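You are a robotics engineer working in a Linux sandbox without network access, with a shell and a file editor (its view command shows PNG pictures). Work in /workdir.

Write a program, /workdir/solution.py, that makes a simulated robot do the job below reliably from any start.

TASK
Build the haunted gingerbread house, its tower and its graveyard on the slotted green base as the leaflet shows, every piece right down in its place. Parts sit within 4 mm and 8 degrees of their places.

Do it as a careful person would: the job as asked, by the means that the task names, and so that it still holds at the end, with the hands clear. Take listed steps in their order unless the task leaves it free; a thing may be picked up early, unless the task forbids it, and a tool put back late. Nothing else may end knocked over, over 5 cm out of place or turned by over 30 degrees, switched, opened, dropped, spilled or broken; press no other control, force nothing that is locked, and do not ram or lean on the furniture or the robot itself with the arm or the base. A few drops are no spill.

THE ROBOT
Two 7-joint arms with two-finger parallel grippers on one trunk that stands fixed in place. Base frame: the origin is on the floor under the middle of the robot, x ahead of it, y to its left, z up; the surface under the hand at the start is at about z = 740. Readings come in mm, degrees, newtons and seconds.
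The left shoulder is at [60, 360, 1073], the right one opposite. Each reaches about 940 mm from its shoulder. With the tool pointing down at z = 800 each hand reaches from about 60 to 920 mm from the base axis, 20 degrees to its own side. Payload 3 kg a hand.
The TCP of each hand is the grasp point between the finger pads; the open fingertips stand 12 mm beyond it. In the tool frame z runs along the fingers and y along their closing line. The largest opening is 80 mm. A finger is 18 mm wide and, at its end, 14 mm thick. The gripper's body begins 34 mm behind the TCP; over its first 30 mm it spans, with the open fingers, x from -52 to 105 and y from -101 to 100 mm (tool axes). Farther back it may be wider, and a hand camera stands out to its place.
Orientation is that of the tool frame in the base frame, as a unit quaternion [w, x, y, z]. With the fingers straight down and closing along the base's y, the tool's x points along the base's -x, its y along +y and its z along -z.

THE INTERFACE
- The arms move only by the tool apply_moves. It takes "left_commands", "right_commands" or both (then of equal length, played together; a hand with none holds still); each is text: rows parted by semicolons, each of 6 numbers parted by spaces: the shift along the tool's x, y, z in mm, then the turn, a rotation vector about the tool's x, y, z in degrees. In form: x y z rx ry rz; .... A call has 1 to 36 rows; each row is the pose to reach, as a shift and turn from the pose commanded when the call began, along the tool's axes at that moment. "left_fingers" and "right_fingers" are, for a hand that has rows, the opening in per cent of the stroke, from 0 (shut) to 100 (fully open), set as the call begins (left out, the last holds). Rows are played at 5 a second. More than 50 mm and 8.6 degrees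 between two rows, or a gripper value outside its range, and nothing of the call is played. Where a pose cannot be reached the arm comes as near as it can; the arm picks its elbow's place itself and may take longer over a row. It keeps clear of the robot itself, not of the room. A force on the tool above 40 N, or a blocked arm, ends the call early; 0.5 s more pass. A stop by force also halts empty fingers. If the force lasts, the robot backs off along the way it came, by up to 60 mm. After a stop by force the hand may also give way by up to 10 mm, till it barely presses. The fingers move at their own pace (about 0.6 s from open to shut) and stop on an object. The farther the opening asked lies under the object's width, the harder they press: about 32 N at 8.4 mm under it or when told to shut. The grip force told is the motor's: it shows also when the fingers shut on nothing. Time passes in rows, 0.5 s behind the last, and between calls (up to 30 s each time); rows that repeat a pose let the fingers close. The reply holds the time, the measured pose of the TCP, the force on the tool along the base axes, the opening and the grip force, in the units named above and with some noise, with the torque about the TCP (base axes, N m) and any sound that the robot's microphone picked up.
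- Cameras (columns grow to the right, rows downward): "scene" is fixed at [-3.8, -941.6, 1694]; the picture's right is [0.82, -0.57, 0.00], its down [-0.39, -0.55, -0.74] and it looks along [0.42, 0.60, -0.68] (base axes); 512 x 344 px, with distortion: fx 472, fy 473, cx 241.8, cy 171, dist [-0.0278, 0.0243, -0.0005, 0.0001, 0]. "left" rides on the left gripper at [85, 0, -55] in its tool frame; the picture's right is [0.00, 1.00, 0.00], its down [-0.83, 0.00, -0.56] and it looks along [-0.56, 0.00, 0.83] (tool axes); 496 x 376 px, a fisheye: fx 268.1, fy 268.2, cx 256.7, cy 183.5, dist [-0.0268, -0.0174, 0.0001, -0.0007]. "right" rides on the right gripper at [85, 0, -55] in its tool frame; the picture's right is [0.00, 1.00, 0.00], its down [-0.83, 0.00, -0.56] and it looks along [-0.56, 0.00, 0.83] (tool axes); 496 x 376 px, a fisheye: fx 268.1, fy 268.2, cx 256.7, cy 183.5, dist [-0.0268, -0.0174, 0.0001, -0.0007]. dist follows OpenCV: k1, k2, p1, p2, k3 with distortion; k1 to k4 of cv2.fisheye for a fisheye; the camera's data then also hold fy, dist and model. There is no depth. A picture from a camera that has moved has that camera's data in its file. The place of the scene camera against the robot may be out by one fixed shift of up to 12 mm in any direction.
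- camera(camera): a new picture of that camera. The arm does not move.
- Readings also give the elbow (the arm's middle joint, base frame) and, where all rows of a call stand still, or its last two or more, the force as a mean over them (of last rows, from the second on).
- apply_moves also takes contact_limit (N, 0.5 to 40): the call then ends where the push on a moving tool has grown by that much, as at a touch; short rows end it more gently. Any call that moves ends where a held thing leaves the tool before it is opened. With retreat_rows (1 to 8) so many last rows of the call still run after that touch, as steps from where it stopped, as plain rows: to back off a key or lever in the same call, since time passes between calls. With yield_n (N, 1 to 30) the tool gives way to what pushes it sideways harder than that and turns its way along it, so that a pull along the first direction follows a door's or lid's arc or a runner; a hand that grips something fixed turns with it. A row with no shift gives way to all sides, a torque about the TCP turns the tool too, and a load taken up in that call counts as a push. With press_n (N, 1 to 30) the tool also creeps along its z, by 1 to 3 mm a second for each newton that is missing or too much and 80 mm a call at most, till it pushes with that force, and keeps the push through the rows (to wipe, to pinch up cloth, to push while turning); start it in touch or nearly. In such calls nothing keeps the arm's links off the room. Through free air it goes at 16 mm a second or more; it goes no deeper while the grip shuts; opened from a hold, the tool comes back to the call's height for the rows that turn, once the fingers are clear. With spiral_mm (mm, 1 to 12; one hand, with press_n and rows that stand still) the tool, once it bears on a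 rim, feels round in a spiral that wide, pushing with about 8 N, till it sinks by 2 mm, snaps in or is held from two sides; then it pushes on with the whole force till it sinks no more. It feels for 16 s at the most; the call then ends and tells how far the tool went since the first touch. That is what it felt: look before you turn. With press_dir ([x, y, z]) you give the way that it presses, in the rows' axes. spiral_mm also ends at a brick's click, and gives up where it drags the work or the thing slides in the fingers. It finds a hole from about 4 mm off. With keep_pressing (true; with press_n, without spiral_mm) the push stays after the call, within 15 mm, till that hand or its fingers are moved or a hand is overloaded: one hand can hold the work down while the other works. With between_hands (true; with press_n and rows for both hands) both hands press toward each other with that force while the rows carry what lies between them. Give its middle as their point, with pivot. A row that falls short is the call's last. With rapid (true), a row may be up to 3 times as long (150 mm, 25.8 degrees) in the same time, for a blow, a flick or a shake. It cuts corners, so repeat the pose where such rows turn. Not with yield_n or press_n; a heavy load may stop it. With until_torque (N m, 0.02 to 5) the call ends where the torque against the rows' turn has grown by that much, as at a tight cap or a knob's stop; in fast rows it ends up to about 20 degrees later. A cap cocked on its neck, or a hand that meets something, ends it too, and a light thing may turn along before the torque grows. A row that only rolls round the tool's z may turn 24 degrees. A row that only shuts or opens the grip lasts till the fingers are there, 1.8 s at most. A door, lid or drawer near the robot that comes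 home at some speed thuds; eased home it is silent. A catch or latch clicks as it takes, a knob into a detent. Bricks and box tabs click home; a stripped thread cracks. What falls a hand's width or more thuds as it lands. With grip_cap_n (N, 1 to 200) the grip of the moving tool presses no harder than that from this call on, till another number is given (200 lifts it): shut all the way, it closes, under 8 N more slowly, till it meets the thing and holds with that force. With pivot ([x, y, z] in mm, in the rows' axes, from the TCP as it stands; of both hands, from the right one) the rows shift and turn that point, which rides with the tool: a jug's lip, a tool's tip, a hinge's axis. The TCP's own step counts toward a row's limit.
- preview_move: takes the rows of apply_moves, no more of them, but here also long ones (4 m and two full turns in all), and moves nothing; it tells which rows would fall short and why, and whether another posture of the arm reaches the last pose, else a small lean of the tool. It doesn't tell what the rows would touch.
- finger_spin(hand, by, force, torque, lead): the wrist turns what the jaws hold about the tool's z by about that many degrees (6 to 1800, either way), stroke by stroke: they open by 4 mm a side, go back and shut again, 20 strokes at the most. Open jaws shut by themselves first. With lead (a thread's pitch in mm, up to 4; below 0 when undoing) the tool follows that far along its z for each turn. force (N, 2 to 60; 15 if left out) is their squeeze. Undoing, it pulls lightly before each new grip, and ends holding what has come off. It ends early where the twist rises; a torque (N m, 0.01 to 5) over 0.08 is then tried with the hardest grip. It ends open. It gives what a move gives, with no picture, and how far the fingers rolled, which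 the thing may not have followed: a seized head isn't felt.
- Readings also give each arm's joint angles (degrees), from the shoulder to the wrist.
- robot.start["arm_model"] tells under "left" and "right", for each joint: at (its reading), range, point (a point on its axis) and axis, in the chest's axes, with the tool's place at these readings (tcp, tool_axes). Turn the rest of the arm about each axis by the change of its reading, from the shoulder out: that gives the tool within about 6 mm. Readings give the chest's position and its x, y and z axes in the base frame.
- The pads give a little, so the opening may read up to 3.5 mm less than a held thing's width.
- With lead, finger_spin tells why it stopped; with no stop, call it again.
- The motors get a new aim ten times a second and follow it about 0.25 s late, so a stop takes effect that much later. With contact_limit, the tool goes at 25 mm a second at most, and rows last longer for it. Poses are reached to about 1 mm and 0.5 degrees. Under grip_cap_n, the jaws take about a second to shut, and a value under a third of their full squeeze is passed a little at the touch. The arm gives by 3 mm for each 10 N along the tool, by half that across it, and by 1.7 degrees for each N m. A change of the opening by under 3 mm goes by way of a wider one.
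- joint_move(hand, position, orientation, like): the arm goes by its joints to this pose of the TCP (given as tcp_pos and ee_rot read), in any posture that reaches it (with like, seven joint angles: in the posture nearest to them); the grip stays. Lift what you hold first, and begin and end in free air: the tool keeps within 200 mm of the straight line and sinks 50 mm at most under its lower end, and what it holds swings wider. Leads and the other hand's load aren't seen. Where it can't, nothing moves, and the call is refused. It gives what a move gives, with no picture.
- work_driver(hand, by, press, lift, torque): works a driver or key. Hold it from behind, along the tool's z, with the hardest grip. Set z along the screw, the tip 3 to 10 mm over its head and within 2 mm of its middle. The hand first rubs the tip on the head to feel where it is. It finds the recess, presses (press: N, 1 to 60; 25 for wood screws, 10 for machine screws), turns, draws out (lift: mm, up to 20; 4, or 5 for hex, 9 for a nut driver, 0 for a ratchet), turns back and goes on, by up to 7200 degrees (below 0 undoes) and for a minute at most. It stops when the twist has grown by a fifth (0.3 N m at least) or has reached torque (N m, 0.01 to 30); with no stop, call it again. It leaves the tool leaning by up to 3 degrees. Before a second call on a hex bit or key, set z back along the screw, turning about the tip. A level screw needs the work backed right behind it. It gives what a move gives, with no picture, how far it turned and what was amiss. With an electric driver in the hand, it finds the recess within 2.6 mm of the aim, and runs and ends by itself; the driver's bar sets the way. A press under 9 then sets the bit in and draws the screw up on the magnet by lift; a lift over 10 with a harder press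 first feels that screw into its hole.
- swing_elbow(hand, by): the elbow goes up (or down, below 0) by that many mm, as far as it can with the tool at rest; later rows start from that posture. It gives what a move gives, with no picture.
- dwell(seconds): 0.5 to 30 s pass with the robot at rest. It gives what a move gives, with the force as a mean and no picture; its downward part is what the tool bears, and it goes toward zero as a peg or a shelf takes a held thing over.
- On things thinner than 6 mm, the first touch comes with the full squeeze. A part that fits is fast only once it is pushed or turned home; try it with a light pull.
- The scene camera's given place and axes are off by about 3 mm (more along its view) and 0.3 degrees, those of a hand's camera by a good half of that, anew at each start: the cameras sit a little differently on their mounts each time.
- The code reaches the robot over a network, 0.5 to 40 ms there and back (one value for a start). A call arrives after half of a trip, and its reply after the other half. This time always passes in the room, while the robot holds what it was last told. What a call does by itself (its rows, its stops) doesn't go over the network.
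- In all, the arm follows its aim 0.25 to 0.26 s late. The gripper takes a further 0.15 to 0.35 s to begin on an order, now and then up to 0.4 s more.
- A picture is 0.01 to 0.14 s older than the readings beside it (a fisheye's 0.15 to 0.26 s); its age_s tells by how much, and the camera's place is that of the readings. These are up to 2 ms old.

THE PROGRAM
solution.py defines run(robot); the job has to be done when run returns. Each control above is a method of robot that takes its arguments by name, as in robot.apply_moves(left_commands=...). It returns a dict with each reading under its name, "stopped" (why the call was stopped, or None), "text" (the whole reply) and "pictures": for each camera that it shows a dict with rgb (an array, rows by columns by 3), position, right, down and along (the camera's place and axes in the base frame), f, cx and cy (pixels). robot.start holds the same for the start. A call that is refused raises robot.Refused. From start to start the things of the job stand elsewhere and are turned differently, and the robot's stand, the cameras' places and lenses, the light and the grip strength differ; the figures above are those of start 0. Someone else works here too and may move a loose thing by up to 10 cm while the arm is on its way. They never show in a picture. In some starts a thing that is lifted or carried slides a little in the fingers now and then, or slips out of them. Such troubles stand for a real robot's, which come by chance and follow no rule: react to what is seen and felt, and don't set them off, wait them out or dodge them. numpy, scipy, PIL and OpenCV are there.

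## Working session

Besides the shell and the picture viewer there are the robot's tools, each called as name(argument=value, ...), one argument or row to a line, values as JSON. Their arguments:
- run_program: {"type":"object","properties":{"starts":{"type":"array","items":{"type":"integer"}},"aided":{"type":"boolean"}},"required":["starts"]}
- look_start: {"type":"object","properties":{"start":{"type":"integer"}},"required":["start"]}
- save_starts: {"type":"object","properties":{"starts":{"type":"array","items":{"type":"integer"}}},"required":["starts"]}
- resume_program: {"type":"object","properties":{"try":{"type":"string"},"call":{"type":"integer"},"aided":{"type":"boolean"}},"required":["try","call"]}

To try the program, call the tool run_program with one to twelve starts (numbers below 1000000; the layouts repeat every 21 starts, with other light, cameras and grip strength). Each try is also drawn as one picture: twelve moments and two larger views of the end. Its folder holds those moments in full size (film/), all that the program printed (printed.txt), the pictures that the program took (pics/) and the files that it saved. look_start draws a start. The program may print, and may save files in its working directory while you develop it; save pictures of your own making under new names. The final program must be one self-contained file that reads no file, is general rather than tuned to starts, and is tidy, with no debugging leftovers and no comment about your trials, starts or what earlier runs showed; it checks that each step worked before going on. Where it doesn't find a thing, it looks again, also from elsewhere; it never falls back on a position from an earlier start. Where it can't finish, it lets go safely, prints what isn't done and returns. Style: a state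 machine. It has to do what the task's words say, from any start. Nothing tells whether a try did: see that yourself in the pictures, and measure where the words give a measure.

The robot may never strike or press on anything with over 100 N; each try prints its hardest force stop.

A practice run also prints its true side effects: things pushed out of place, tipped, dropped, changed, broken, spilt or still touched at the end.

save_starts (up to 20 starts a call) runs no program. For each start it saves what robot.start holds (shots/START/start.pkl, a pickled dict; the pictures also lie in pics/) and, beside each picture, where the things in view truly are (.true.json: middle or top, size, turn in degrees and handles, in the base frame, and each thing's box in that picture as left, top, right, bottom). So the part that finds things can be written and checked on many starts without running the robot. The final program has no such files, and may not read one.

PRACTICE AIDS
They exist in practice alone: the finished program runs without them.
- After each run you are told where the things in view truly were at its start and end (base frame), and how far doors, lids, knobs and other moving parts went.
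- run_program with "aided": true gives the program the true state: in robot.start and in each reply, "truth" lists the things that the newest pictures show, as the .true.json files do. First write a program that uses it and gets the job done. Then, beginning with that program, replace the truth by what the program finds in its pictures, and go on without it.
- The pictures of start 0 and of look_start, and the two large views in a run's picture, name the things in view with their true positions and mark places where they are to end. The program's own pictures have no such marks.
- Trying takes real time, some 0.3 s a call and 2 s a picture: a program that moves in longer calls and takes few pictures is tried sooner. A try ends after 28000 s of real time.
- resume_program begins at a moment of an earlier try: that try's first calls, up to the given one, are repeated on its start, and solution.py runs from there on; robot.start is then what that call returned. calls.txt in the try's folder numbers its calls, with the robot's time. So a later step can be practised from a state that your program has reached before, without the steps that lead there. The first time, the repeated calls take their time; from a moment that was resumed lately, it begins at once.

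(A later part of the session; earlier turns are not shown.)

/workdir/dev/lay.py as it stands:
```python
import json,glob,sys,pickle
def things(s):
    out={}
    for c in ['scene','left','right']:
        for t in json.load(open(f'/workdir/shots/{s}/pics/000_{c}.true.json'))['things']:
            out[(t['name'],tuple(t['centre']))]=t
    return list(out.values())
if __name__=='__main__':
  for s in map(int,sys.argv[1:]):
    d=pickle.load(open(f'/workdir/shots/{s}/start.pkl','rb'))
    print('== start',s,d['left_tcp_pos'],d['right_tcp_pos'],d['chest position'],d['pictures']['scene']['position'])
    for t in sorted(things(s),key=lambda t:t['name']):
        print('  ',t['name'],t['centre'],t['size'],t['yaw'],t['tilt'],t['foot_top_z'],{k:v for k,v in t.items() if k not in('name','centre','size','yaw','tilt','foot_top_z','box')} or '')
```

```bash
cd /workdir && cat > dev/lay2.py <<'E'
import sys,pickle
sys.path.insert(0,'/workdir/dev')
from lay import things
for s in map(int,sys.argv[1:]):
    T=things(s)
    d=pickle.load(open(f'/workdir/shots/{s}/start.pkl','rb'))
    def f(n):
        r=[t for t in T if t['name']==n]
        return ' '.join(f"({t['centre'][0]:.0f},{t['centre'][1]:.0f},{t['centre'][2]:.0f} y{t['yaw']:.0f} t{t['tilt']})" for t in r[:1])
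    print(s,len(T),'B',f('slotted garden base'),'DG',f('door gable'),'R',f('chocolate roof'),'C',f('chimney'),'W',f('wide tower drum'),'S',f('slim tower drum'),'P',f('spire'))
E
python3 dev/lay2.py $(seq 0 39)
```

```text
0 16 B (630,-92,760 y-90 t0) DG (640,123,813 y-90 t0) R (752,-343,788 y-58 t0) C (602,-516,757 y-123 t0) W (474,-88,783 y-145 t0) S (526,-528,756 y-1 t90) P (499,-231,781 y82 t0)
1 16 B (580,58,760 y-90 t0) DG (590,273,813 y-90 t0) R (715,-279,788 y114 t0) C (442,-327,769 y-36 t0) W (536,-368,760 y-167 t90) S (650,-165,777 y95 t0) P (418,-132,781 y53 t0)
2 16 B (630,-42,760 y-90 t0) DG (640,173,813 y-90 t0) R (790,-348,788 y-97 t0) C (779,-211,769 y-140 t0) W (479,-64,783 y141 t0) S (720,-497,756 y-165 t90) P (767,-115,781 y62 t0)
3 16 B (800,-47,760 y3 t0) DG (790,123,813 y-90 t0) R (816,-518,783 y97 t6) C (769,-210,769 y-126 t0) W (940,-236,783 y133 t0) S (715,-522,756 y-180 t90) P (854,-247,781 y153 t0)
4 16 B (730,-42,760 y-90 t0) DG (740,173,813 y-90 t0) R (899,-339,783 y28 t6) C (692,-428,769 y-127 t0) W (583,-161,783 y174 t0) S (570,-324,777 y-92 t0) P (884,-98,781 y-25 t0)
5 16 B (630,58,760 y-90 t0) DG (640,273,813 y-90 t0) R (757,-186,783 y180 t6) C (513,-354,757 y-50 t0) W (496,41,783 y-131 t0) S (763,34,777 y13 t0) P (692,-357,767 y-51 t31)
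6 16 B (630,108,760 y-90 t0) DG (640,323,813 y-90 t0) R (805,-215,787 y-118 t10) C (769,-46,769 y-113 t0) W (497,-12,783 y30 t0) S (764,12,777 y-56 t0) P (692,-144,779 y136 t31)
7 16 B (630,58,760 y-90 t0) DG (640,273,813 y-90 t0) R (786,-127,788 y-95 t0) C (473,-89,769 y151 t0) W (499,-331,783 y-47 t0) S (696,-273,777 y-176 t0) P (790,-278,781 y33 t0)
8 16 B (680,8,760 y-90 t0) DG (690,223,813 y-90 t0) R (820,-289,783 y8 t6) C (532,-203,769 y175 t0) W (654,-404,771 y-165 t0) S (828,-44,777 y-88 t0) P (735,-195,781 y9 t0)
9 16 B (730,-42,760 y-90 t0) DG (740,173,813 y-90 t0) R (847,-301,788 y-96 t0) C (735,-468,757 y44 t0) W (863,50,783 y33 t0) S (601,-95,777 y-79 t0) P (571,-269,781 y-78 t0)
10 16 B (580,58,760 y-90 t0) DG (590,273,813 y-90 t0) R (678,-204,788 y-90 t0) C (461,-361,757 y-168 t0) W (696,-317,783 y-166 t0) S (545,-365,765 y-157 t0) P (621,-355,769 y-25 t0)
11 16 B (580,58,760 y-90 t0) DG (590,273,813 y-90 t0) R (678,-204,788 y-90 t0) C (391,-181,757 y-2 t0) W (428,-26,783 y10 t0) S (430,82,777 y-13 t0) P (661,-314,781 y120 t0)
12 16 B (658,6,760 y78 t0) DG (640,223,813 y-90 t0) R (728,-254,788 y-90 t0) C (743,-355,769 y-130 t0) W (477,-227,783 y92 t0) S (494,21,777 y43 t0) P (641,-435,754 y109 t116)
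13 16 B (642,-58,760 y-173 t0) DG (690,123,813 y-90 t0) R (778,-326,788 y-93 t0) C (501,-395,757 y-74 t0) W (789,-461,783 y-129 t0) S (889,-299,756 y-93 t90) P (582,-555,754 y-70 t116)
14 16 B (630,58,760 y-90 t0) DG (640,273,813 y-90 t0) R (764,-178,788 y-95 t0) C (737,-286,769 y147 t0) W (481,31,783 y-2 t0) S (604,-367,765 y76 t0) P (515,-395,754 y-120 t116)
15 16 B (680,-92,760 y-90 t0) DG (690,123,813 y-90 t0) R (688,-529,782 y-179 t8) C (801,-459,769 y38 t0) W (778,-293,783 y57 t0) S (897,-392,756 y-92 t89) P (537,-476,781 y77 t0)
16 16 B (786,111,760 y1 t0) DG (740,273,813 y-90 t0) R (872,-248,783 y167 t6) C (667,-386,750 y-108 t84) W (817,-130,783 y-25 t0) S (770,-66,768 y165 t90) P (566,-173,781 y-112 t0)
17 16 B (630,58,760 y-90 t0) DG (640,273,813 y-90 t0) R (781,-236,783 y172 t6) C (494,-39,769 y119 t0) W (601,-360,771 y141 t0) S (690,-352,765 y80 t0) P (496,-374,754 y-13 t116)
18 16 B (721,-103,760 y-91 t0) DG (690,123,813 y-90 t0) R (796,-371,788 y-74 t0) C (717,-539,750 y169 t84) W (522,-413,783 y80 t0) S (621,-548,756 y-178 t90) P (539,-560,754 y4 t116)
19 16 B (710,-34,760 y-16 t0) DG (740,173,813 y-90 t0) R (858,-321,788 y28 t0) C (846,-189,769 y33 t0) W (771,-477,760 y176 t90) S (541,-297,765 y142 t0) P (692,-468,769 y-106 t0)
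20 16 B (730,-42,760 y-90 t0) DG (740,173,813 y-90 t0) R (914,-339,783 y161 t6) C (590,-112,769 y-1 t0) W (889,-213,783 y-14 t0) S (545,-218,765 y-137 t0) P (792,-328,781 y59 t0)
21 16 B (630,-92,760 y-90 t0) DG (640,123,813 y-90 t0) R (752,-343,788 y-58 t0) C (602,-516,757 y-123 t0) W (474,-88,783 y-145 t0) S (526,-528,756 y-1 t90) P (499,-231,781 y82 t0)
22 16 B (580,58,760 y-90 t0) DG (590,273,813 y-90 t0) R (715,-279,788 y114 t0) C (442,-327,769 y-36 t0) W (536,-368,760 y-167 t90) S (650,-165,777 y95 t0) P (418,-132,781 y53 t0)
23 16 B (630,-42,760 y-90 t0) DG (640,173,813 y-90 t0) R (790,-348,788 y-97 t0) C (779,-211,769 y-140 t0) W (479,-64,783 y141 t0) S (720,-498,756 y-165 t90) P (767,-115,781 y62 t0)
24 16 B (800,-47,760 y3 t0) DG (790,123,813 y-90 t0) R (816,-518,783 y97 t6) C (769,-210,769 y-126 t0) W (940,-236,783 y133 t0) S (715,-522,756 y-180 t90) P (854,-247,781 y153 t0)
25 16 B (730,-42,760 y-90 t0) DG (740,173,813 y-90 t0) R (899,-339,783 y28 t6) C (692,-428,769 y-127 t0) W (583,-161,783 y174 t0) S (570,-324,777 y-92 t0) P (884,-98,781 y-25 t0)
26 16 B (630,58,760 y-90 t0) DG (640,273,813 y-90 t0) R (757,-186,783 y180 t6) C (513,-354,757 y-50 t0) W (496,41,783 y-131 t0) S (763,34,777 y13 t0) P (692,-358,767 y-51 t31)
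27 16 B (630,108,760 y-90 t0) DG (640,323,813 y-90 t0) R (805,-215,787 y-118 t10) C (769,-46,769 y-112 t0) W (497,-12,783 y30 t0) S (764,12,777 y-56 t0) P (692,-144,779 y136 t31)
28 16 B (630,58,760 y-90 t0) DG (640,273,813 y-90 t0) R (786,-127,788 y-95 t0) C (473,-89,769 y151 t0) W (499,-331,783 y-47 t0) S (696,-273,777 y-176 t0) P (790,-278,781 y33 t0)
29 16 B (680,8,760 y-90 t0) DG (690,223,813 y-90 t0) R (820,-290,783 y8 t6) C (532,-203,769 y174 t0) W (654,-404,771 y-165 t0) S (828,-44,777 y-88 t0) P (735,-195,781 y9 t0)
30 16 B (730,-42,760 y-90 t0) DG (740,173,813 y-90 t0) R (847,-301,788 y-96 t0) C (735,-468,757 y44 t0) W (863,50,783 y33 t0) S (601,-95,777 y-79 t0) P (571,-269,781 y-78 t0)
31 16 B (580,58,760 y-90 t0) DG (590,273,813 y-90 t0) R (678,-204,788 y-90 t0) C (461,-361,757 y-168 t0) W (696,-317,783 y-166 t0) S (545,-365,765 y-157 t0) P (621,-355,769 y-25 t0)
32 16 B (580,58,760 y-90 t0) DG (590,273,813 y-90 t0) R (678,-204,788 y-90 t0) C (391,-181,757 y-1 t0) W (428,-26,783 y10 t0) S (430,82,777 y-13 t0) P (661,-314,781 y120 t0)
33 16 B (658,6,760 y78 t0) DG (640,223,813 y-90 t0) R (728,-254,788 y-90 t0) C (743,-355,769 y-130 t0) W (477,-227,783 y92 t0) S (494,21,777 y43 t0) P (641,-435,754 y109 t116)
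34 16 B (642,-58,760 y-173 t0) DG (690,123,813 y-90 t0) R (778,-326,788 y-93 t0) C (501,-395,757 y-74 t0) W (789,-461,783 y-129 t0) S (889,-299,756 y-93 t90) P (582,-556,754 y-70 t116)
35 16 B (630,58,760 y-90 t0) DG (640,273,813 y-90 t0) R (764,-178,788 y-95 t0) C (737,-286,769 y147 t0) W (481,31,783 y-2 t0) S (604,-367,765 y76 t0) P (515,-395,754 y-120 t116)
36 16 B (680,-92,760 y-90 t0) DG (690,123,813 y-90 t0) R (688,-529,782 y-179 t8) C (801,-459,769 y38 t0) W (778,-293,783 y57 t0) S (897,-392,756 y-92 t89) P (537,-476,781 y77 t0)
37 16 B (786,111,760 y1 t0) DG (740,273,813 y-90 t0) R (872,-248,783 y167 t6) C (667,-386,750 y-108 t84) W (817,-130,783 y-25 t0) S (770,-66,768 y165 t90) P (566,-173,781 y-112 t0)
38 16 B (630,58,760 y-90 t0) DG (640,273,813 y-90 t0) R (780,-237,783 y172 t6) C (494,-39,769 y119 t0) W (601,-360,771 y141 t0) S (690,-352,765 y80 t0) P (496,-374,754 y-13 t116)
39 16 B (721,-103,760 y-91 t0) DG (690,123,813 y-90 t0) R (796,-371,788 y-74 t0) C (717,-539,750 y169 t84) W (522,-413,783 y80 t0) S (621,-548,756 y-178 t90) P (539,-560,754 y4 t116)
```

View /workdir/dev/sheet_right0.png

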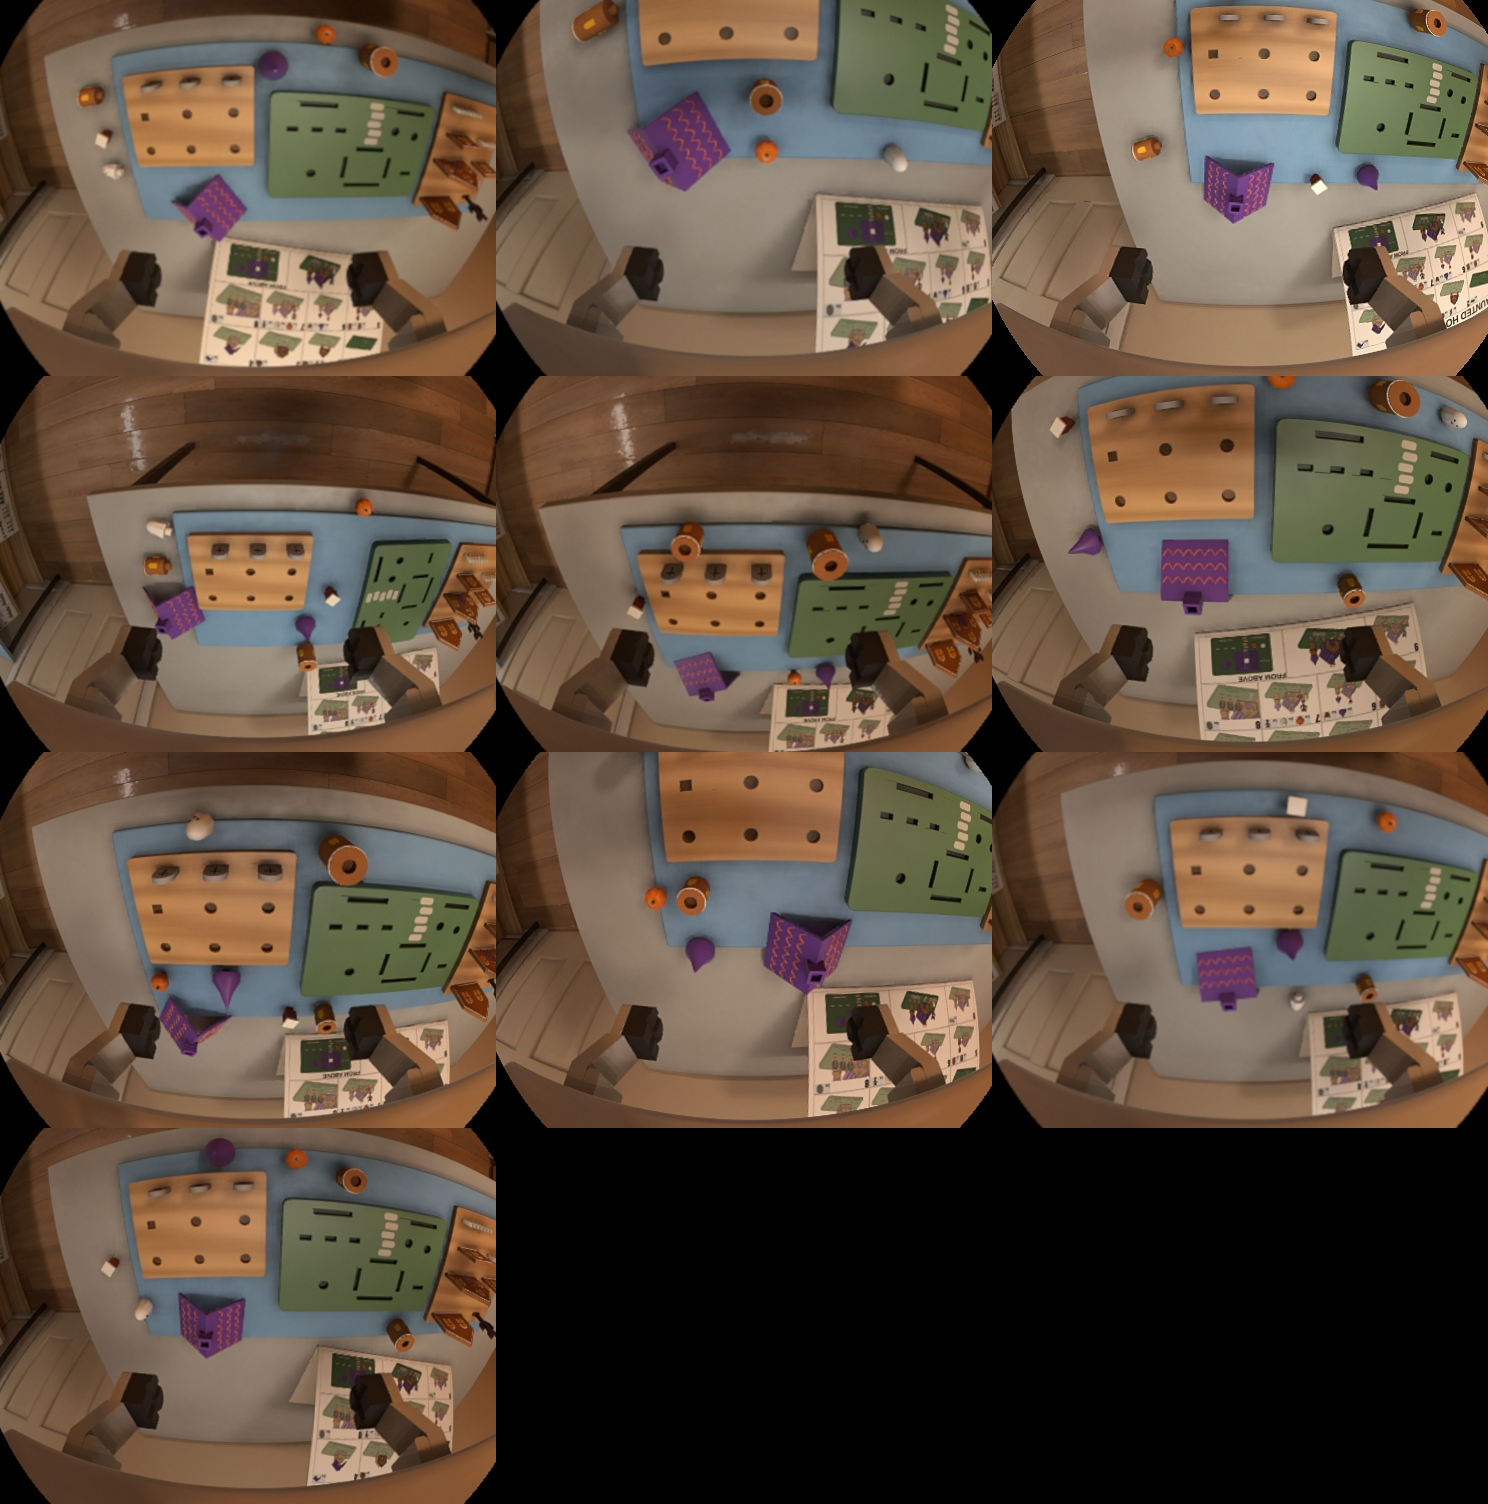

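View /workdir/dev/sheet_scene0.png

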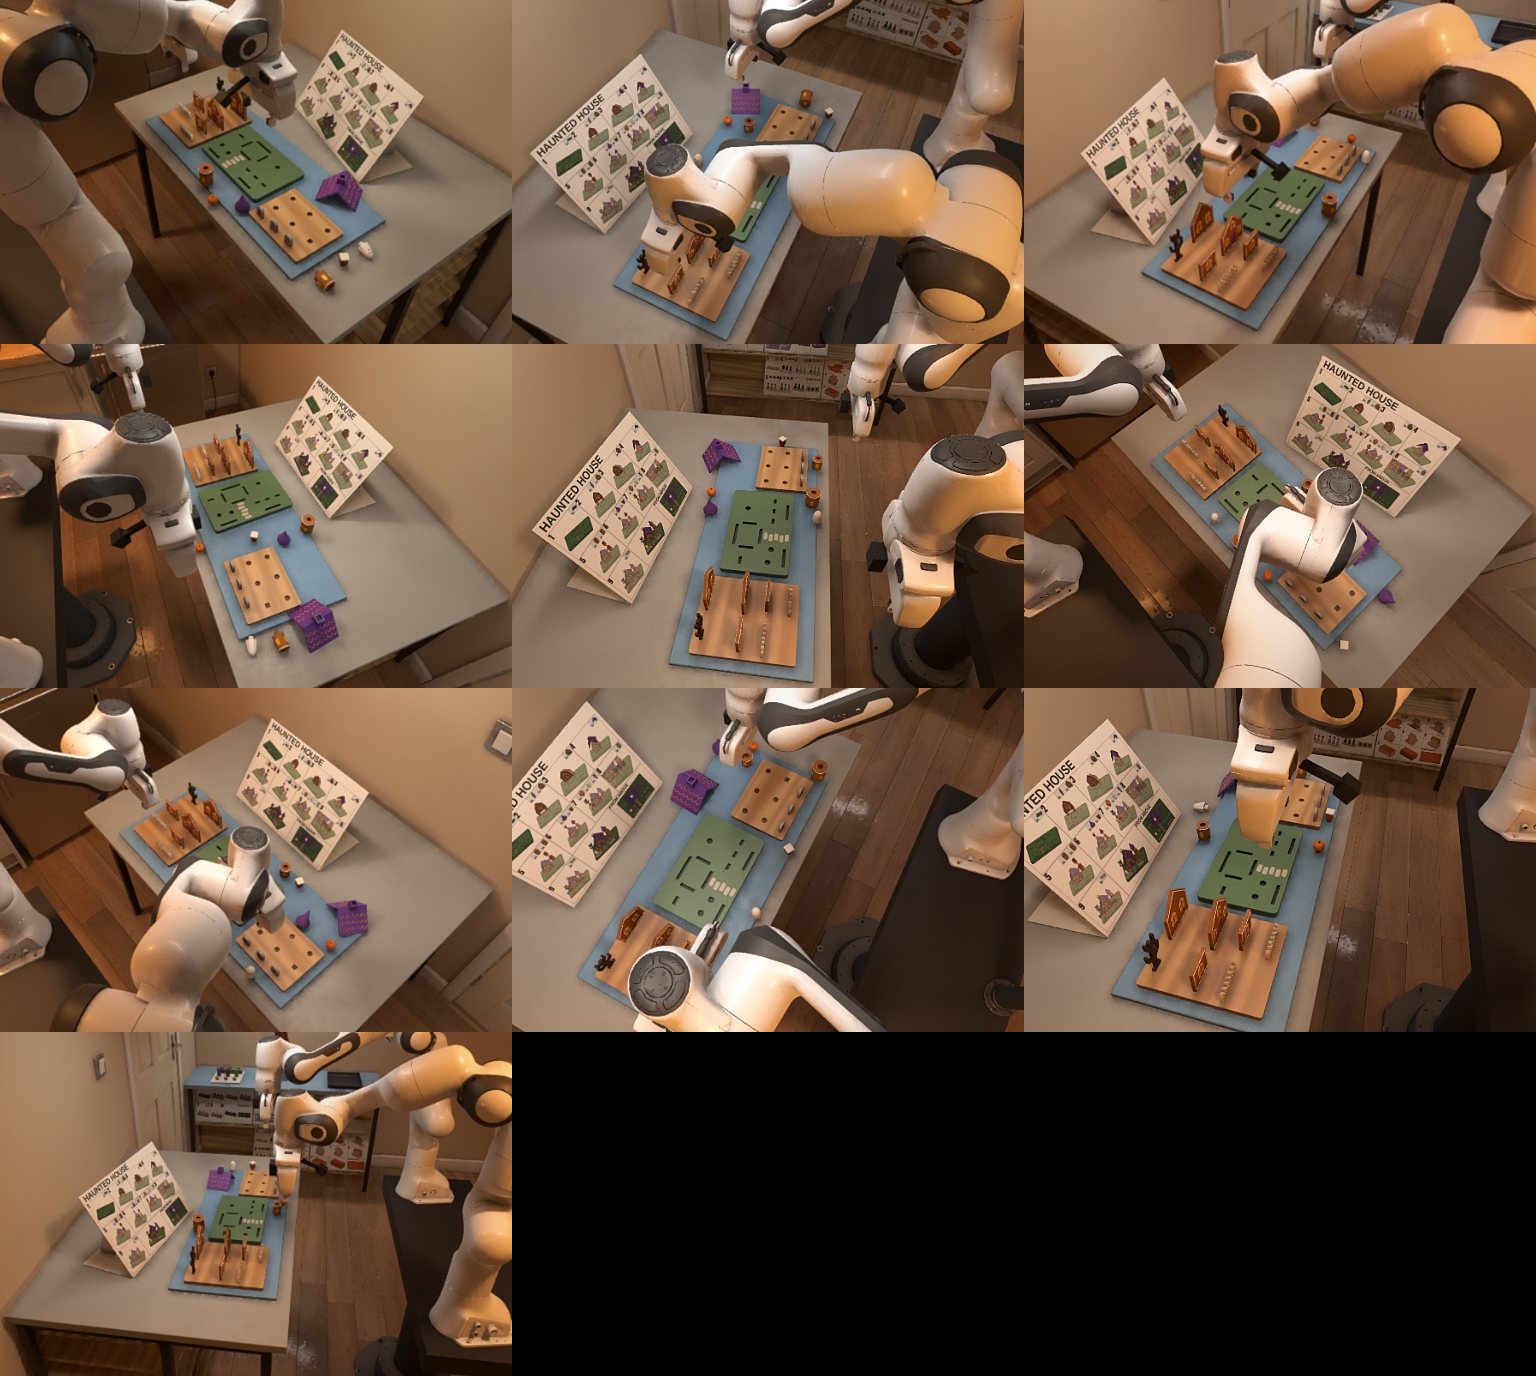

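```bash
cd /workdir && cat > dev/cam.py <<'E'
import numpy as np, cv2, json, pickle
class Cam:
    def __init__(s,p):
        s.p=np.array(p['position'],float)
        R=np.array([p['right'],p['down'],p['along']],float)
        u,_,vt=np.linalg.svd(R); s.R=u@vt
        s.f=p['f']; s.fy=p.get('fy',s.f); s.cx=p['cx']; s.cy=p['cy']; s.d=np.array(p['dist'],float); s.model=p['model']
        s.rgb=p.get('rgb')
    def proj(s,P):
        q=(np.asarray(P,float)-s.p)@s.R.T
        if s.model=='fisheye':
            r=np.hypot(q[...,0],q[...,1]); th=np.arctan2(r,q[...,2]); t2=th*th
            k=s.d; td=th*(1+t2*(k[0]+t2*(k[1]+t2*(k[2]+t2*k[3]))))
            sc=td/np.maximum(r,1e-9)
            return np.stack([s.f*q[...,0]*sc+s.cx,s.fy*q[...,1]*sc+s.cy],-1)
        x=q[...,0]/q[...,2]; y=q[...,1]/q[...,2]; r2=x*x+y*y; k1,k2,p1,p2,k3=s.d
        g=1+r2*(k1+r2*(k2+r2*k3))
        return np.stack([s.f*(x*g+2*p1*x*y+p2*(r2+2*x*x))+s.cx,s.fy*(y*g+p1*(r2+2*y*y)+2*p2*x*y)+s.cy],-1)
    def ray(s,uv):
        uv=np.asarray(uv,float); x=(uv[...,0]-s.cx)/s.f; y=(uv[...,1]-s.cy)/s.fy
        if s.model=='fisheye':
            td=np.hypot(x,y); th=td.copy(); k=s.d
            for _ in range(12):
                t2=th*th; th=td/(1+t2*(k[0]+t2*(k[1]+t2*(k[2]+t2*k[3]))))
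            sc=np.sin(th)/np.maximum(td,1e-9)
            q=np.stack([x*sc,y*sc,np.cos(th)],-1)
        else:
            x0,y0=x,y; k1,k2,p1,p2,k3=s.d
            for _ in range(8):
                r2=x*x+y*y; g=1+r2*(k1+r2*(k2+r2*k3))
                x,y=(x0-2*p1*x*y-p2*(r2+2*x*x))/g,(y0-p1*(r2+2*y*y)-2*p2*x*y)/g
            q=np.stack([x,y,np.ones_like(x)],-1); q/=np.linalg.norm(q,axis=-1,keepdims=True)
        return q@s.R
    def onz(s,uv,z):
        d=s.ray(uv); t=(z-s.p[2])/d[...,2]
        return s.p+d*t[...,None] if d.ndim>1 else s.p+d*t
def load(path):
    p=json.load(open(path.replace('.png','.json'))); p['rgb']=cv2.imread(path)[...,::-1].copy(); return Cam(p)
def tri(pairs):
    A=np.zeros((3,3));b=np.zeros(3)
    for c,uv in pairs:
        d=c.ray(np.array(uv,float)); M=np.eye(3)-np.outer(d,d); A+=M; b+=M@c.p
    return np.linalg.solve(A,b)
def plane_view(c,o,ex,ey,w,h,res):
    "o: top-left corner"
    u,v=np.meshgrid(np.arange(int(w/res))*res,np.arange(int(h/res))*res)
    P=np.array(o,float)+u[...,None]*np.array(ex,float)+v[...,None]*np.array(ey,float)
    uv=c.proj(P).astype(np.float32)
    return cv2.remap(c.rgb,uv[...,0],uv[...,1],cv2.INTER_CUBIC)
def save(p,im): cv2.imwrite(p,im[...,::-1] if im.ndim==3 else im)
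E
python3 - <<'E'
import sys; sys.path.insert(0,'/workdir/dev')
from cam import *
c=load('/workdir/shots/0/pics/000_scene.png')
save('/workdir/dev/a.png',cv2.resize(c.rgb,None,fx=3,fy=3,interpolation=cv2.INTER_CUBIC))
print(c.onz([360,181],740),c.onz([289,124],740))
r=load('/workdir/shots/0/pics/000_right.png')
print(r.onz([216,240],740))
E
```

```text
[ 851.13961215 -323.9542384   740.        ] [855.74534656   9.66081225 740.        ]
[ 860.23866825 -344.00965878  740.        ]
```

View /workdir/dev/a.png

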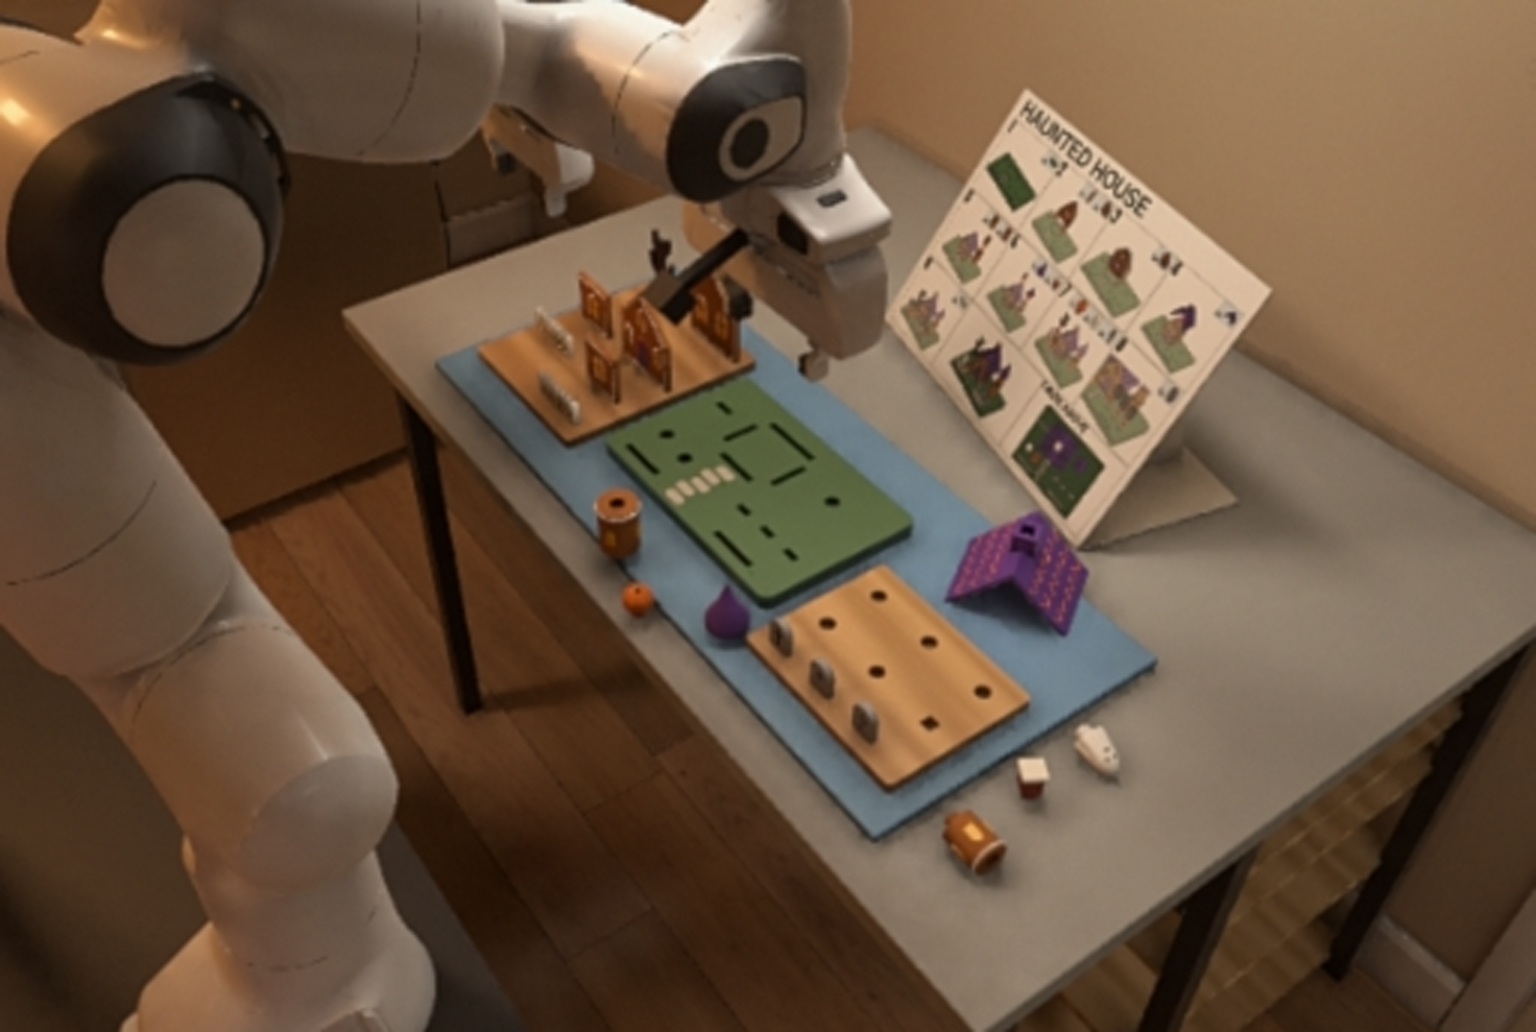

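```bash
cd /workdir && python3 - <<'E'
import sys; sys.path.insert(0,'/workdir/dev')
from cam import *
c=load('/workdir/shots/0/pics/000_scene.png')
r=load('/workdir/shots/0/pics/000_right.png')
print(tri([(c,[361,181.5]),(r,[215,240])]))
for uv in ([341.5,29.5],[423,96]):
  for z in (950,975,1000,1025): print(c.onz(uv,z))
for s in (21,):
    c=load(f'/workdir/shots/{s}/pics/000_scene.png'); print(c.p)
    save('/workdir/dev/a.png',cv2.resize(c.rgb,None,fx=2,fy=2,interpolation=cv2.INTER_CUBIC))
E
cat > dev/mv.py <<'E'
import numpy as np
from scipy.spatial.transform import Rotation as Rot
def q2R(q): return Rot.from_quat([q[1],q[2],q[3],q[0]]).as_matrix()
def R2q(R):
    q=Rot.from_matrix(R).as_quat(); return [q[3],q[0],q[1],q[2]]
DOWN=np.diag([-1.,1.,-1.])
def Rz(a): return Rot.from_euler('z',a,degrees=True).as_matrix()
def Ry(a): return Rot.from_euler('y',a,degrees=True).as_matrix()
def Rx(a): return Rot.from_euler('x',a,degrees=True).as_matrix()
CAMP=np.array([85.,0,-55])
class Mv:
    def __init__(s,robot): s.r=robot; s.last=robot.start
    def pose(s,h): return np.array(s.last[h+'_tcp_pos']),q2R(s.last[h+'_ee_rot'])
    def go(s,h,p,R,step=45,astep=8,**kw):
        for _ in range(5):
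            p0,R0=s.pose(h)
            d=R0.T@(np.array(p,float)-p0); w=Rot.from_matrix(R0.T@R).as_rotvec(degrees=True)
            n=max(1,int(np.ceil(np.linalg.norm(d)/step)),int(np.ceil(np.linalg.norm(w)/astep)))
            rows=[np.r_[d,w]*(i+1)/n for i in range(min(n,36))]
            s.last=s.r.apply_moves(**{h+'_commands':'; '.join(' '.join(f'{v:.3f}' for v in r) for r in rows)},**kw)
            if n<=36 or s.last['stopped']: break
        p1,R1=s.pose(h)
        print('go',h,np.round(p,1),'err',np.round(p1-p,1),round(np.degrees(Rot.from_matrix(R1.T@R).magnitude()),2),s.last['stopped'],np.round(s.last[h+'_joint angles']))
        return s.last
    def look(s,h,cp,R):
        s.go(h,np.array(cp,float)-R@CAMP,R)
        return s.r.camera(camera=h)
E
cat > dev/e1.py <<'E'
def run(robot):
    m=Mv(robot)
    m.go('left',[450,400,1080],DOWN)
    r=m.look('right',[600,-160,1080],Ry(-20)@DOWN)
    print(r.keys()); print(r['text']); print(m.last['text']); print(m.last.keys())
    for y in (-290,-205,-120,-35):
        for k,(x,z) in enumerate(((745,900),(775,965),(805,1030))):
            m.look('right',[x-20,y,z+20],Ry(-15)@DOWN)
E
cat dev/mv.py dev/e1.py > solution.py
```

```text
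[ 833.69107845 -340.93644834  762.95100168]
[1161.12213708  117.90938258  950.        ]
[1121.97824806   82.30758881  975.        ]
[1082.83435905   46.70579504 1000.        ]
[1043.69047003   11.10400127 1025.        ]
[1061.21490181 -315.25712887  950.        ]
[1025.42811075 -336.30359632  975.        ]
[ 989.6413197  -357.35006376 1000.        ]
[ 953.85452864 -378.3965312  1025.        ]
[ 236.2 -664.3 1578.4]
```

run_program(
  starts=[0],
  aided=true,
)

```text
start 0: the program ran to its end; ended at 20 s after 27 calls; force stops 0; side effects: none; picture: runs/004_start0/film.png
truly, at the start (base frame, mm): slotted garden base middle [630.0, -92.0, 760.0], turned -90.0 degrees; door gable middle [640.0, 123.0, 813.0], turned -90.0 degrees; window gable middle [730.0, 123.0, 813.0], turned -90.0 degrees; side wall middle [585.0, 123.0, 789.0], turned -90.0 degrees; side wall middle [640.0, 228.0, 789.0], turned -90.0 degrees; biscuit tree middle [730.0, 228.0, 805.0], turned -90.0 degrees; fence middle [530.0, 123.0, 775.0], turned -90.0 degrees; fence middle [585.0, 228.0, 775.0], turned -90.0 degrees; gravestone middle [518.0, -287.0, 778.0], turned -90.0 degrees; gravestone middle [518.0, -345.0, 778.0], turned -90.0 degrees; gravestone middle [518.0, -403.0, 778.0], turned -90.0 degrees; chocolate roof middle [752.0, -343.0, 788.0], turned -58.0 degrees; chimney middle [602.0, -516.0, 757.0], turned -123.0 degrees; wide tower drum middle [474.0, -88.0, 783.0], turned -145.0 degrees; slim tower drum middle [526.0, -528.0, 756.0], turned -1.0 degrees; spire middle [499.0, -231.0, 781.0], turned 82.0 degrees
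truly, at the end (base frame, mm): slotted garden base middle [630.0, -92.0, 760.0], turned -90.0 degrees; door gable middle [640.0, 123.0, 813.0], turned -90.0 degrees; window gable middle [730.0, 123.0, 813.0], turned -90.0 degrees; side wall middle [585.0, 123.0, 789.0], turned -90.0 degrees; side wall middle [640.0, 228.0, 789.0], turned -90.0 degrees; biscuit tree middle [730.0, 228.0, 805.0], turned -90.0 degrees; fence middle [530.0, 123.0, 775.0], turned -90.0 degrees; fence middle [585.0, 228.0, 775.0], turned -90.0 degrees; gravestone middle [518.0, -287.0, 778.0], turned -90.0 degrees; gravestone middle [518.0, -345.0, 778.0], turned -90.0 degrees; gravestone middle [518.0, -403.0, 778.0], turned -90.0 degrees; chocolate roof middle [752.0, -343.0, 788.0], turned -58.0 degrees; chimney middle [602.0, -516.0, 757.0], turned -123.0 degrees; wide tower drum middle [474.0, -88.0, 783.0], turned -145.0 degrees; slim tower drum middle [526.0, -528.0, 756.0], turned -1.0 degrees; spire middle [499.0, -231.0, 781.0], turned 82.0 degrees
t [ 698.7 -160.  1057.4] err [-1.9 -2.4 -0.9] 0.18 None [ 10.  13.   9. 110. -13.  39.  26.]
dict_keys(['stopped', 'text', 'taken', 'truth', 'pictures'])
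taken
clock: 4.8
left_tcp_pos: [451.3, 399.1, 1080.1]
left_ee_rot: [0.0, 0.0, 1.0, 0.0]
left_contact_force: [-1.2, 0.5, 0.4]
left_torque: [-0.03, 0.0, 0.01]
left_finger_gap: 80.0
left_gripper_force: 0.0
left_joint angles: [4.8, -28.0, -9.7, 145.1, -5.1, 62.7, -1.4]
left_elbow: [-14.9, 380.6, 1387.7]
right_tcp_pos: [696.8, -162.4, 1056.5]
right_ee_rot: [0.173, -0.001, 0.985, 0.001]
right_contact_force: [0.5, 0.0, 0.6]
right_torque: [-0.04, 0.03, -0.03]
right_finger_gap: 79.7
right_gripper_force: 0.0
right_joint angles: [9.5, 12.8, 9.0, 110.1, -12.7, 38.8, 26.5]
right_elbow: [206.2, -321.0, 1358.4]
right joints allow a turn about the tool's z of: [90.0, -260.0]
chest position: [-0.1, 0.1, 1073.0]
chest axes: [[1.0, 0.0, 0.0], [0.0, 1.0, 0.0], [0.0, 0.0, 1.0]]
dict_keys(['stopped', 'text', 'clock', 'left_tcp_pos', 'left_ee_rot', 'left_contact_force', 'left_torque', 'left_finger_gap', 'left_gripper_force', 'left_joint angles', 'left_elbow', 'right_tcp_pos', 'right_ee_rot', 'right_contact_force', 'right_torque', 'right_finger_gap', 'right_gripper_force', 'right_joint angles', 'right_elbow', "right joints allow a turn about the tool's z of", 'chest position', 'chest axes', 'truth', 'pictures'])
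go right [ 821.3 -290.   888.9] err [-1.1  1.8  2.8] 0.21 None [ 0. 43.  7. 86. -9. 36. 11.]
go right [ 851.3 -290.   953.9] err [-0.5  0.1 -2.5] 0.13 None [ 0. 44.  7. 75. -8. 46. 10.]
go right [ 881.3 -290.  1018.9] err [ 2.  -1.6  0.1] 0.21 None [ 1. 50.  7. 55. -8. 60.  8.]
go right [ 821.3 -205.   888.9] err [1.2 0.  1.2] 0.39 None [  8.  46.   6.  81. -10.  39.  18.]
go right [ 851.3 -205.   953.9] err [-1.4  2.4  0.7] 0.13 None [  8.  47.   6.  69. -10.  50.  17.]
go right [ 881.3 -205.  1018.9] err [0.5 0.9 0.2] 0.18 None [ 9. 55.  6. 45. -9. 65. 14.]
go right [ 821.3 -120.   888.9] err [ 2.3 -1.2  0.4] 0.13 None [ 15.  51.   4.  72. -12.  43.  25.]
go right [ 851.3 -120.   953.9] err [-1.5 -0.4 -0.8] 0.13 None [ 15.  53.   5.  59. -10.  55.  22.]
go right [ 881.3 -120.  1018.9] err [ -7.6   0.7 -12. ] 0.58 None [17. 66.  2. 27. -6. 72. 19.]
go right [821.3 -35.  888.9] err [ 0.6 -0.7 -0.1] 0.24 None [26. 59. -3. 57. -5. 50. 27.]
go right [851.3 -35.  953.9] err [-3.3 -0.1 -2.8] 0.26 None [24. 72. -2. 25. -4. 69. 25.]
go right [ 881.3  -35.  1018.9] err [-33.5   0.1 -65.8] 0.24 None [24. 71. -2. 25. -4. 69. 25.]
```

```bash
cd /workdir && ls runs/004_start0 runs/004_start0/pics; head -30 runs/004_start0/calls.txt | cut -c1-200; python3 - <<'E'
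import cv2,glob,numpy as np
fs=sorted(glob.glob('/workdir/runs/004_start0/pics/*right.png'))
print(fs)
ims=[cv2.imread(f)[::-1,::-1] for f in fs][-12:]
cv2.imwrite('/workdir/dev/a.png',np.vstack([np.hstack([ims[(3-j)*3+2-i] for j in range(4)]) for i in range(3)]))
E
```

```text
runs/004_start0:
calls.txt
film
film.png
pics
printed.txt
solution.py

runs/004_start0/pics:
000_left.json
000_left.png
000_right.json
000_right.png
000_scene.json
000_scene.png
003_right.json
003_right.png
006_right.json
006_right.png
008_right.json
008_right.png
010_right.json
010_right.png
012_right.json
012_right.png
015_right.json
015_right.png
017_right.json
017_right.png
019_right.json
019_right.png
021_right.json
021_right.png
023_right.json
023_right.png
026_right.json
026_right.png
028_right.json
028_right.png
030_right.json
030_right.png
1 2.5 s apply_moves
2 4.8 s apply_moves
3 4.8 s camera
4 6.5 s apply_moves
5 6.5 s camera
6 7.5 s apply_moves
7 7.5 s camera
8 9.2 s apply_moves
9 9.2 s camera
10 10.7 s apply_moves
11 10.7 s camera
12 11.6 s apply_moves
13 11.6 s camera
14 12.7 s apply_moves
15 12.7 s camera
16 14.2 s apply_moves
17 14.2 s camera
18 15.1 s apply_moves
19 15.2 s camera
20 16.4 s apply_moves
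21 16.4 s camera
22 18.1 s apply_moves
23 18.1 s camera
24 19.3 s apply_moves
25 19.3 s camera
26 20.0 s apply_moves
27 20.0 s camera
['/workdir/runs/004_start0/pics/000_right.png', '/workdir/runs/004_start0/pics/003_right.png', '/workdir/runs/004_start0/pics/006_right.png', '/workdir/runs/004_start0/pics/008_right.png', '/workdir/runs/004_start0/pics/010_right.png', '/workdir/runs/004_start0/pics/012_right.png', '/workdir/runs/004_start0/pics/015_right.png', '/workdir/runs/004_start0/pics/017_right.png', '/workdir/runs/004_start0/pics/019_right.png', '/workdir/runs/004_start0/pics/021_right.png', '/workdir/runs/004_start0/pics/023_right.png', '/workdir/runs/004_start0/pics/026_right.png', '/workdir/runs/004_start0/pics/028_right.png', '/workdir/runs/004_start0/pics/030_right.png']
```

View /workdir/dev/a.png

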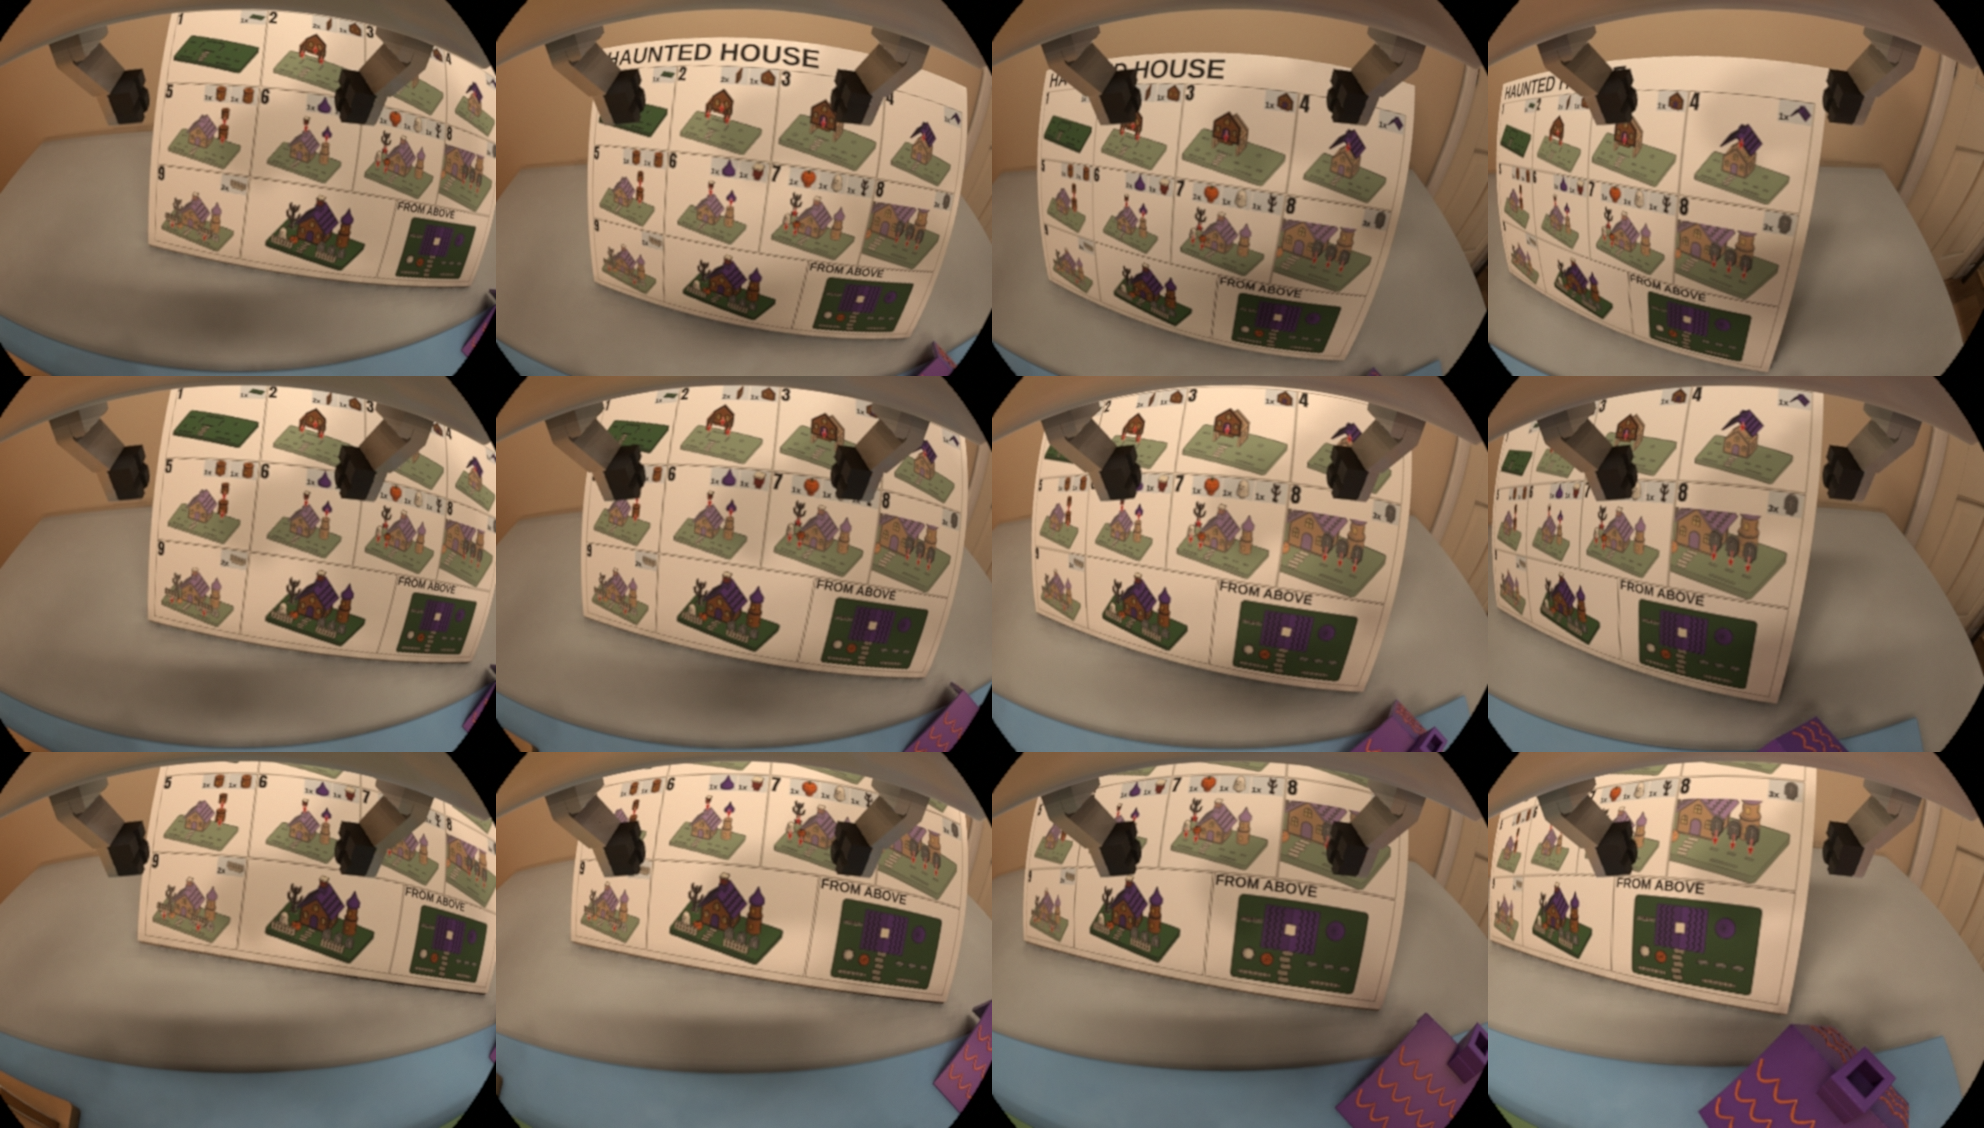

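```bash
cd /workdir && cat > dev/leaf.py <<'E'
import sys,glob; sys.path.insert(0,'/workdir/dev')
from cam import *
fs=sorted(glob.glob('/workdir/runs/004_start0/pics/*right.png'))[-12:]
C=[load(f) for f in fs]
def px(j,i,x,y): # sheet col j,row i
    return (C[(3-j)*3+2-i],[495-(x-496*j),375-(y-376*i)])
br=tri([px(3,0,1771,370),px(3,2,1789,1013),px(1,2,945,1001),px(1,1,925,677),px(2,2,1380,1009)])
bl=tri([px(0,0,149,244),px(0,2,138,940),px(1,2,571,940),px(1,1,583,614)])
tr=tri([px(1,0,966,88),px(2,0,1414,85),px(3,0,1825,66)])
print(br,bl,tr,np.linalg.norm(br-bl),np.linalg.norm(tr-br))
ex=(br-bl)/np.linalg.norm(br-bl); ey=br-tr; ey-=ex*(ey@ex); H=np.linalg.norm(ey); ey/=H
W=np.linalg.norm(br-bl); o=bl-ey*H
print(o,ex,ey,W,H,np.cross(ex,ey))
E
python3 dev/leaf.py
```

```text
[ 843.19580118 -340.40044071  742.89123479] [937.73233876  70.91083683 743.56289129] [ 983.35510049 -367.87410141 1005.83799751] 422.0362248614812 299.23307177038834
[1076.76294067   38.52641908 1006.50163493] [-0.224001   -0.97458761 -0.00159147] [-0.464689    0.10824007 -0.87883344] 422.0362248614812 299.190644379306 [ 0.85667245 -0.19612004 -0.47712603]
```

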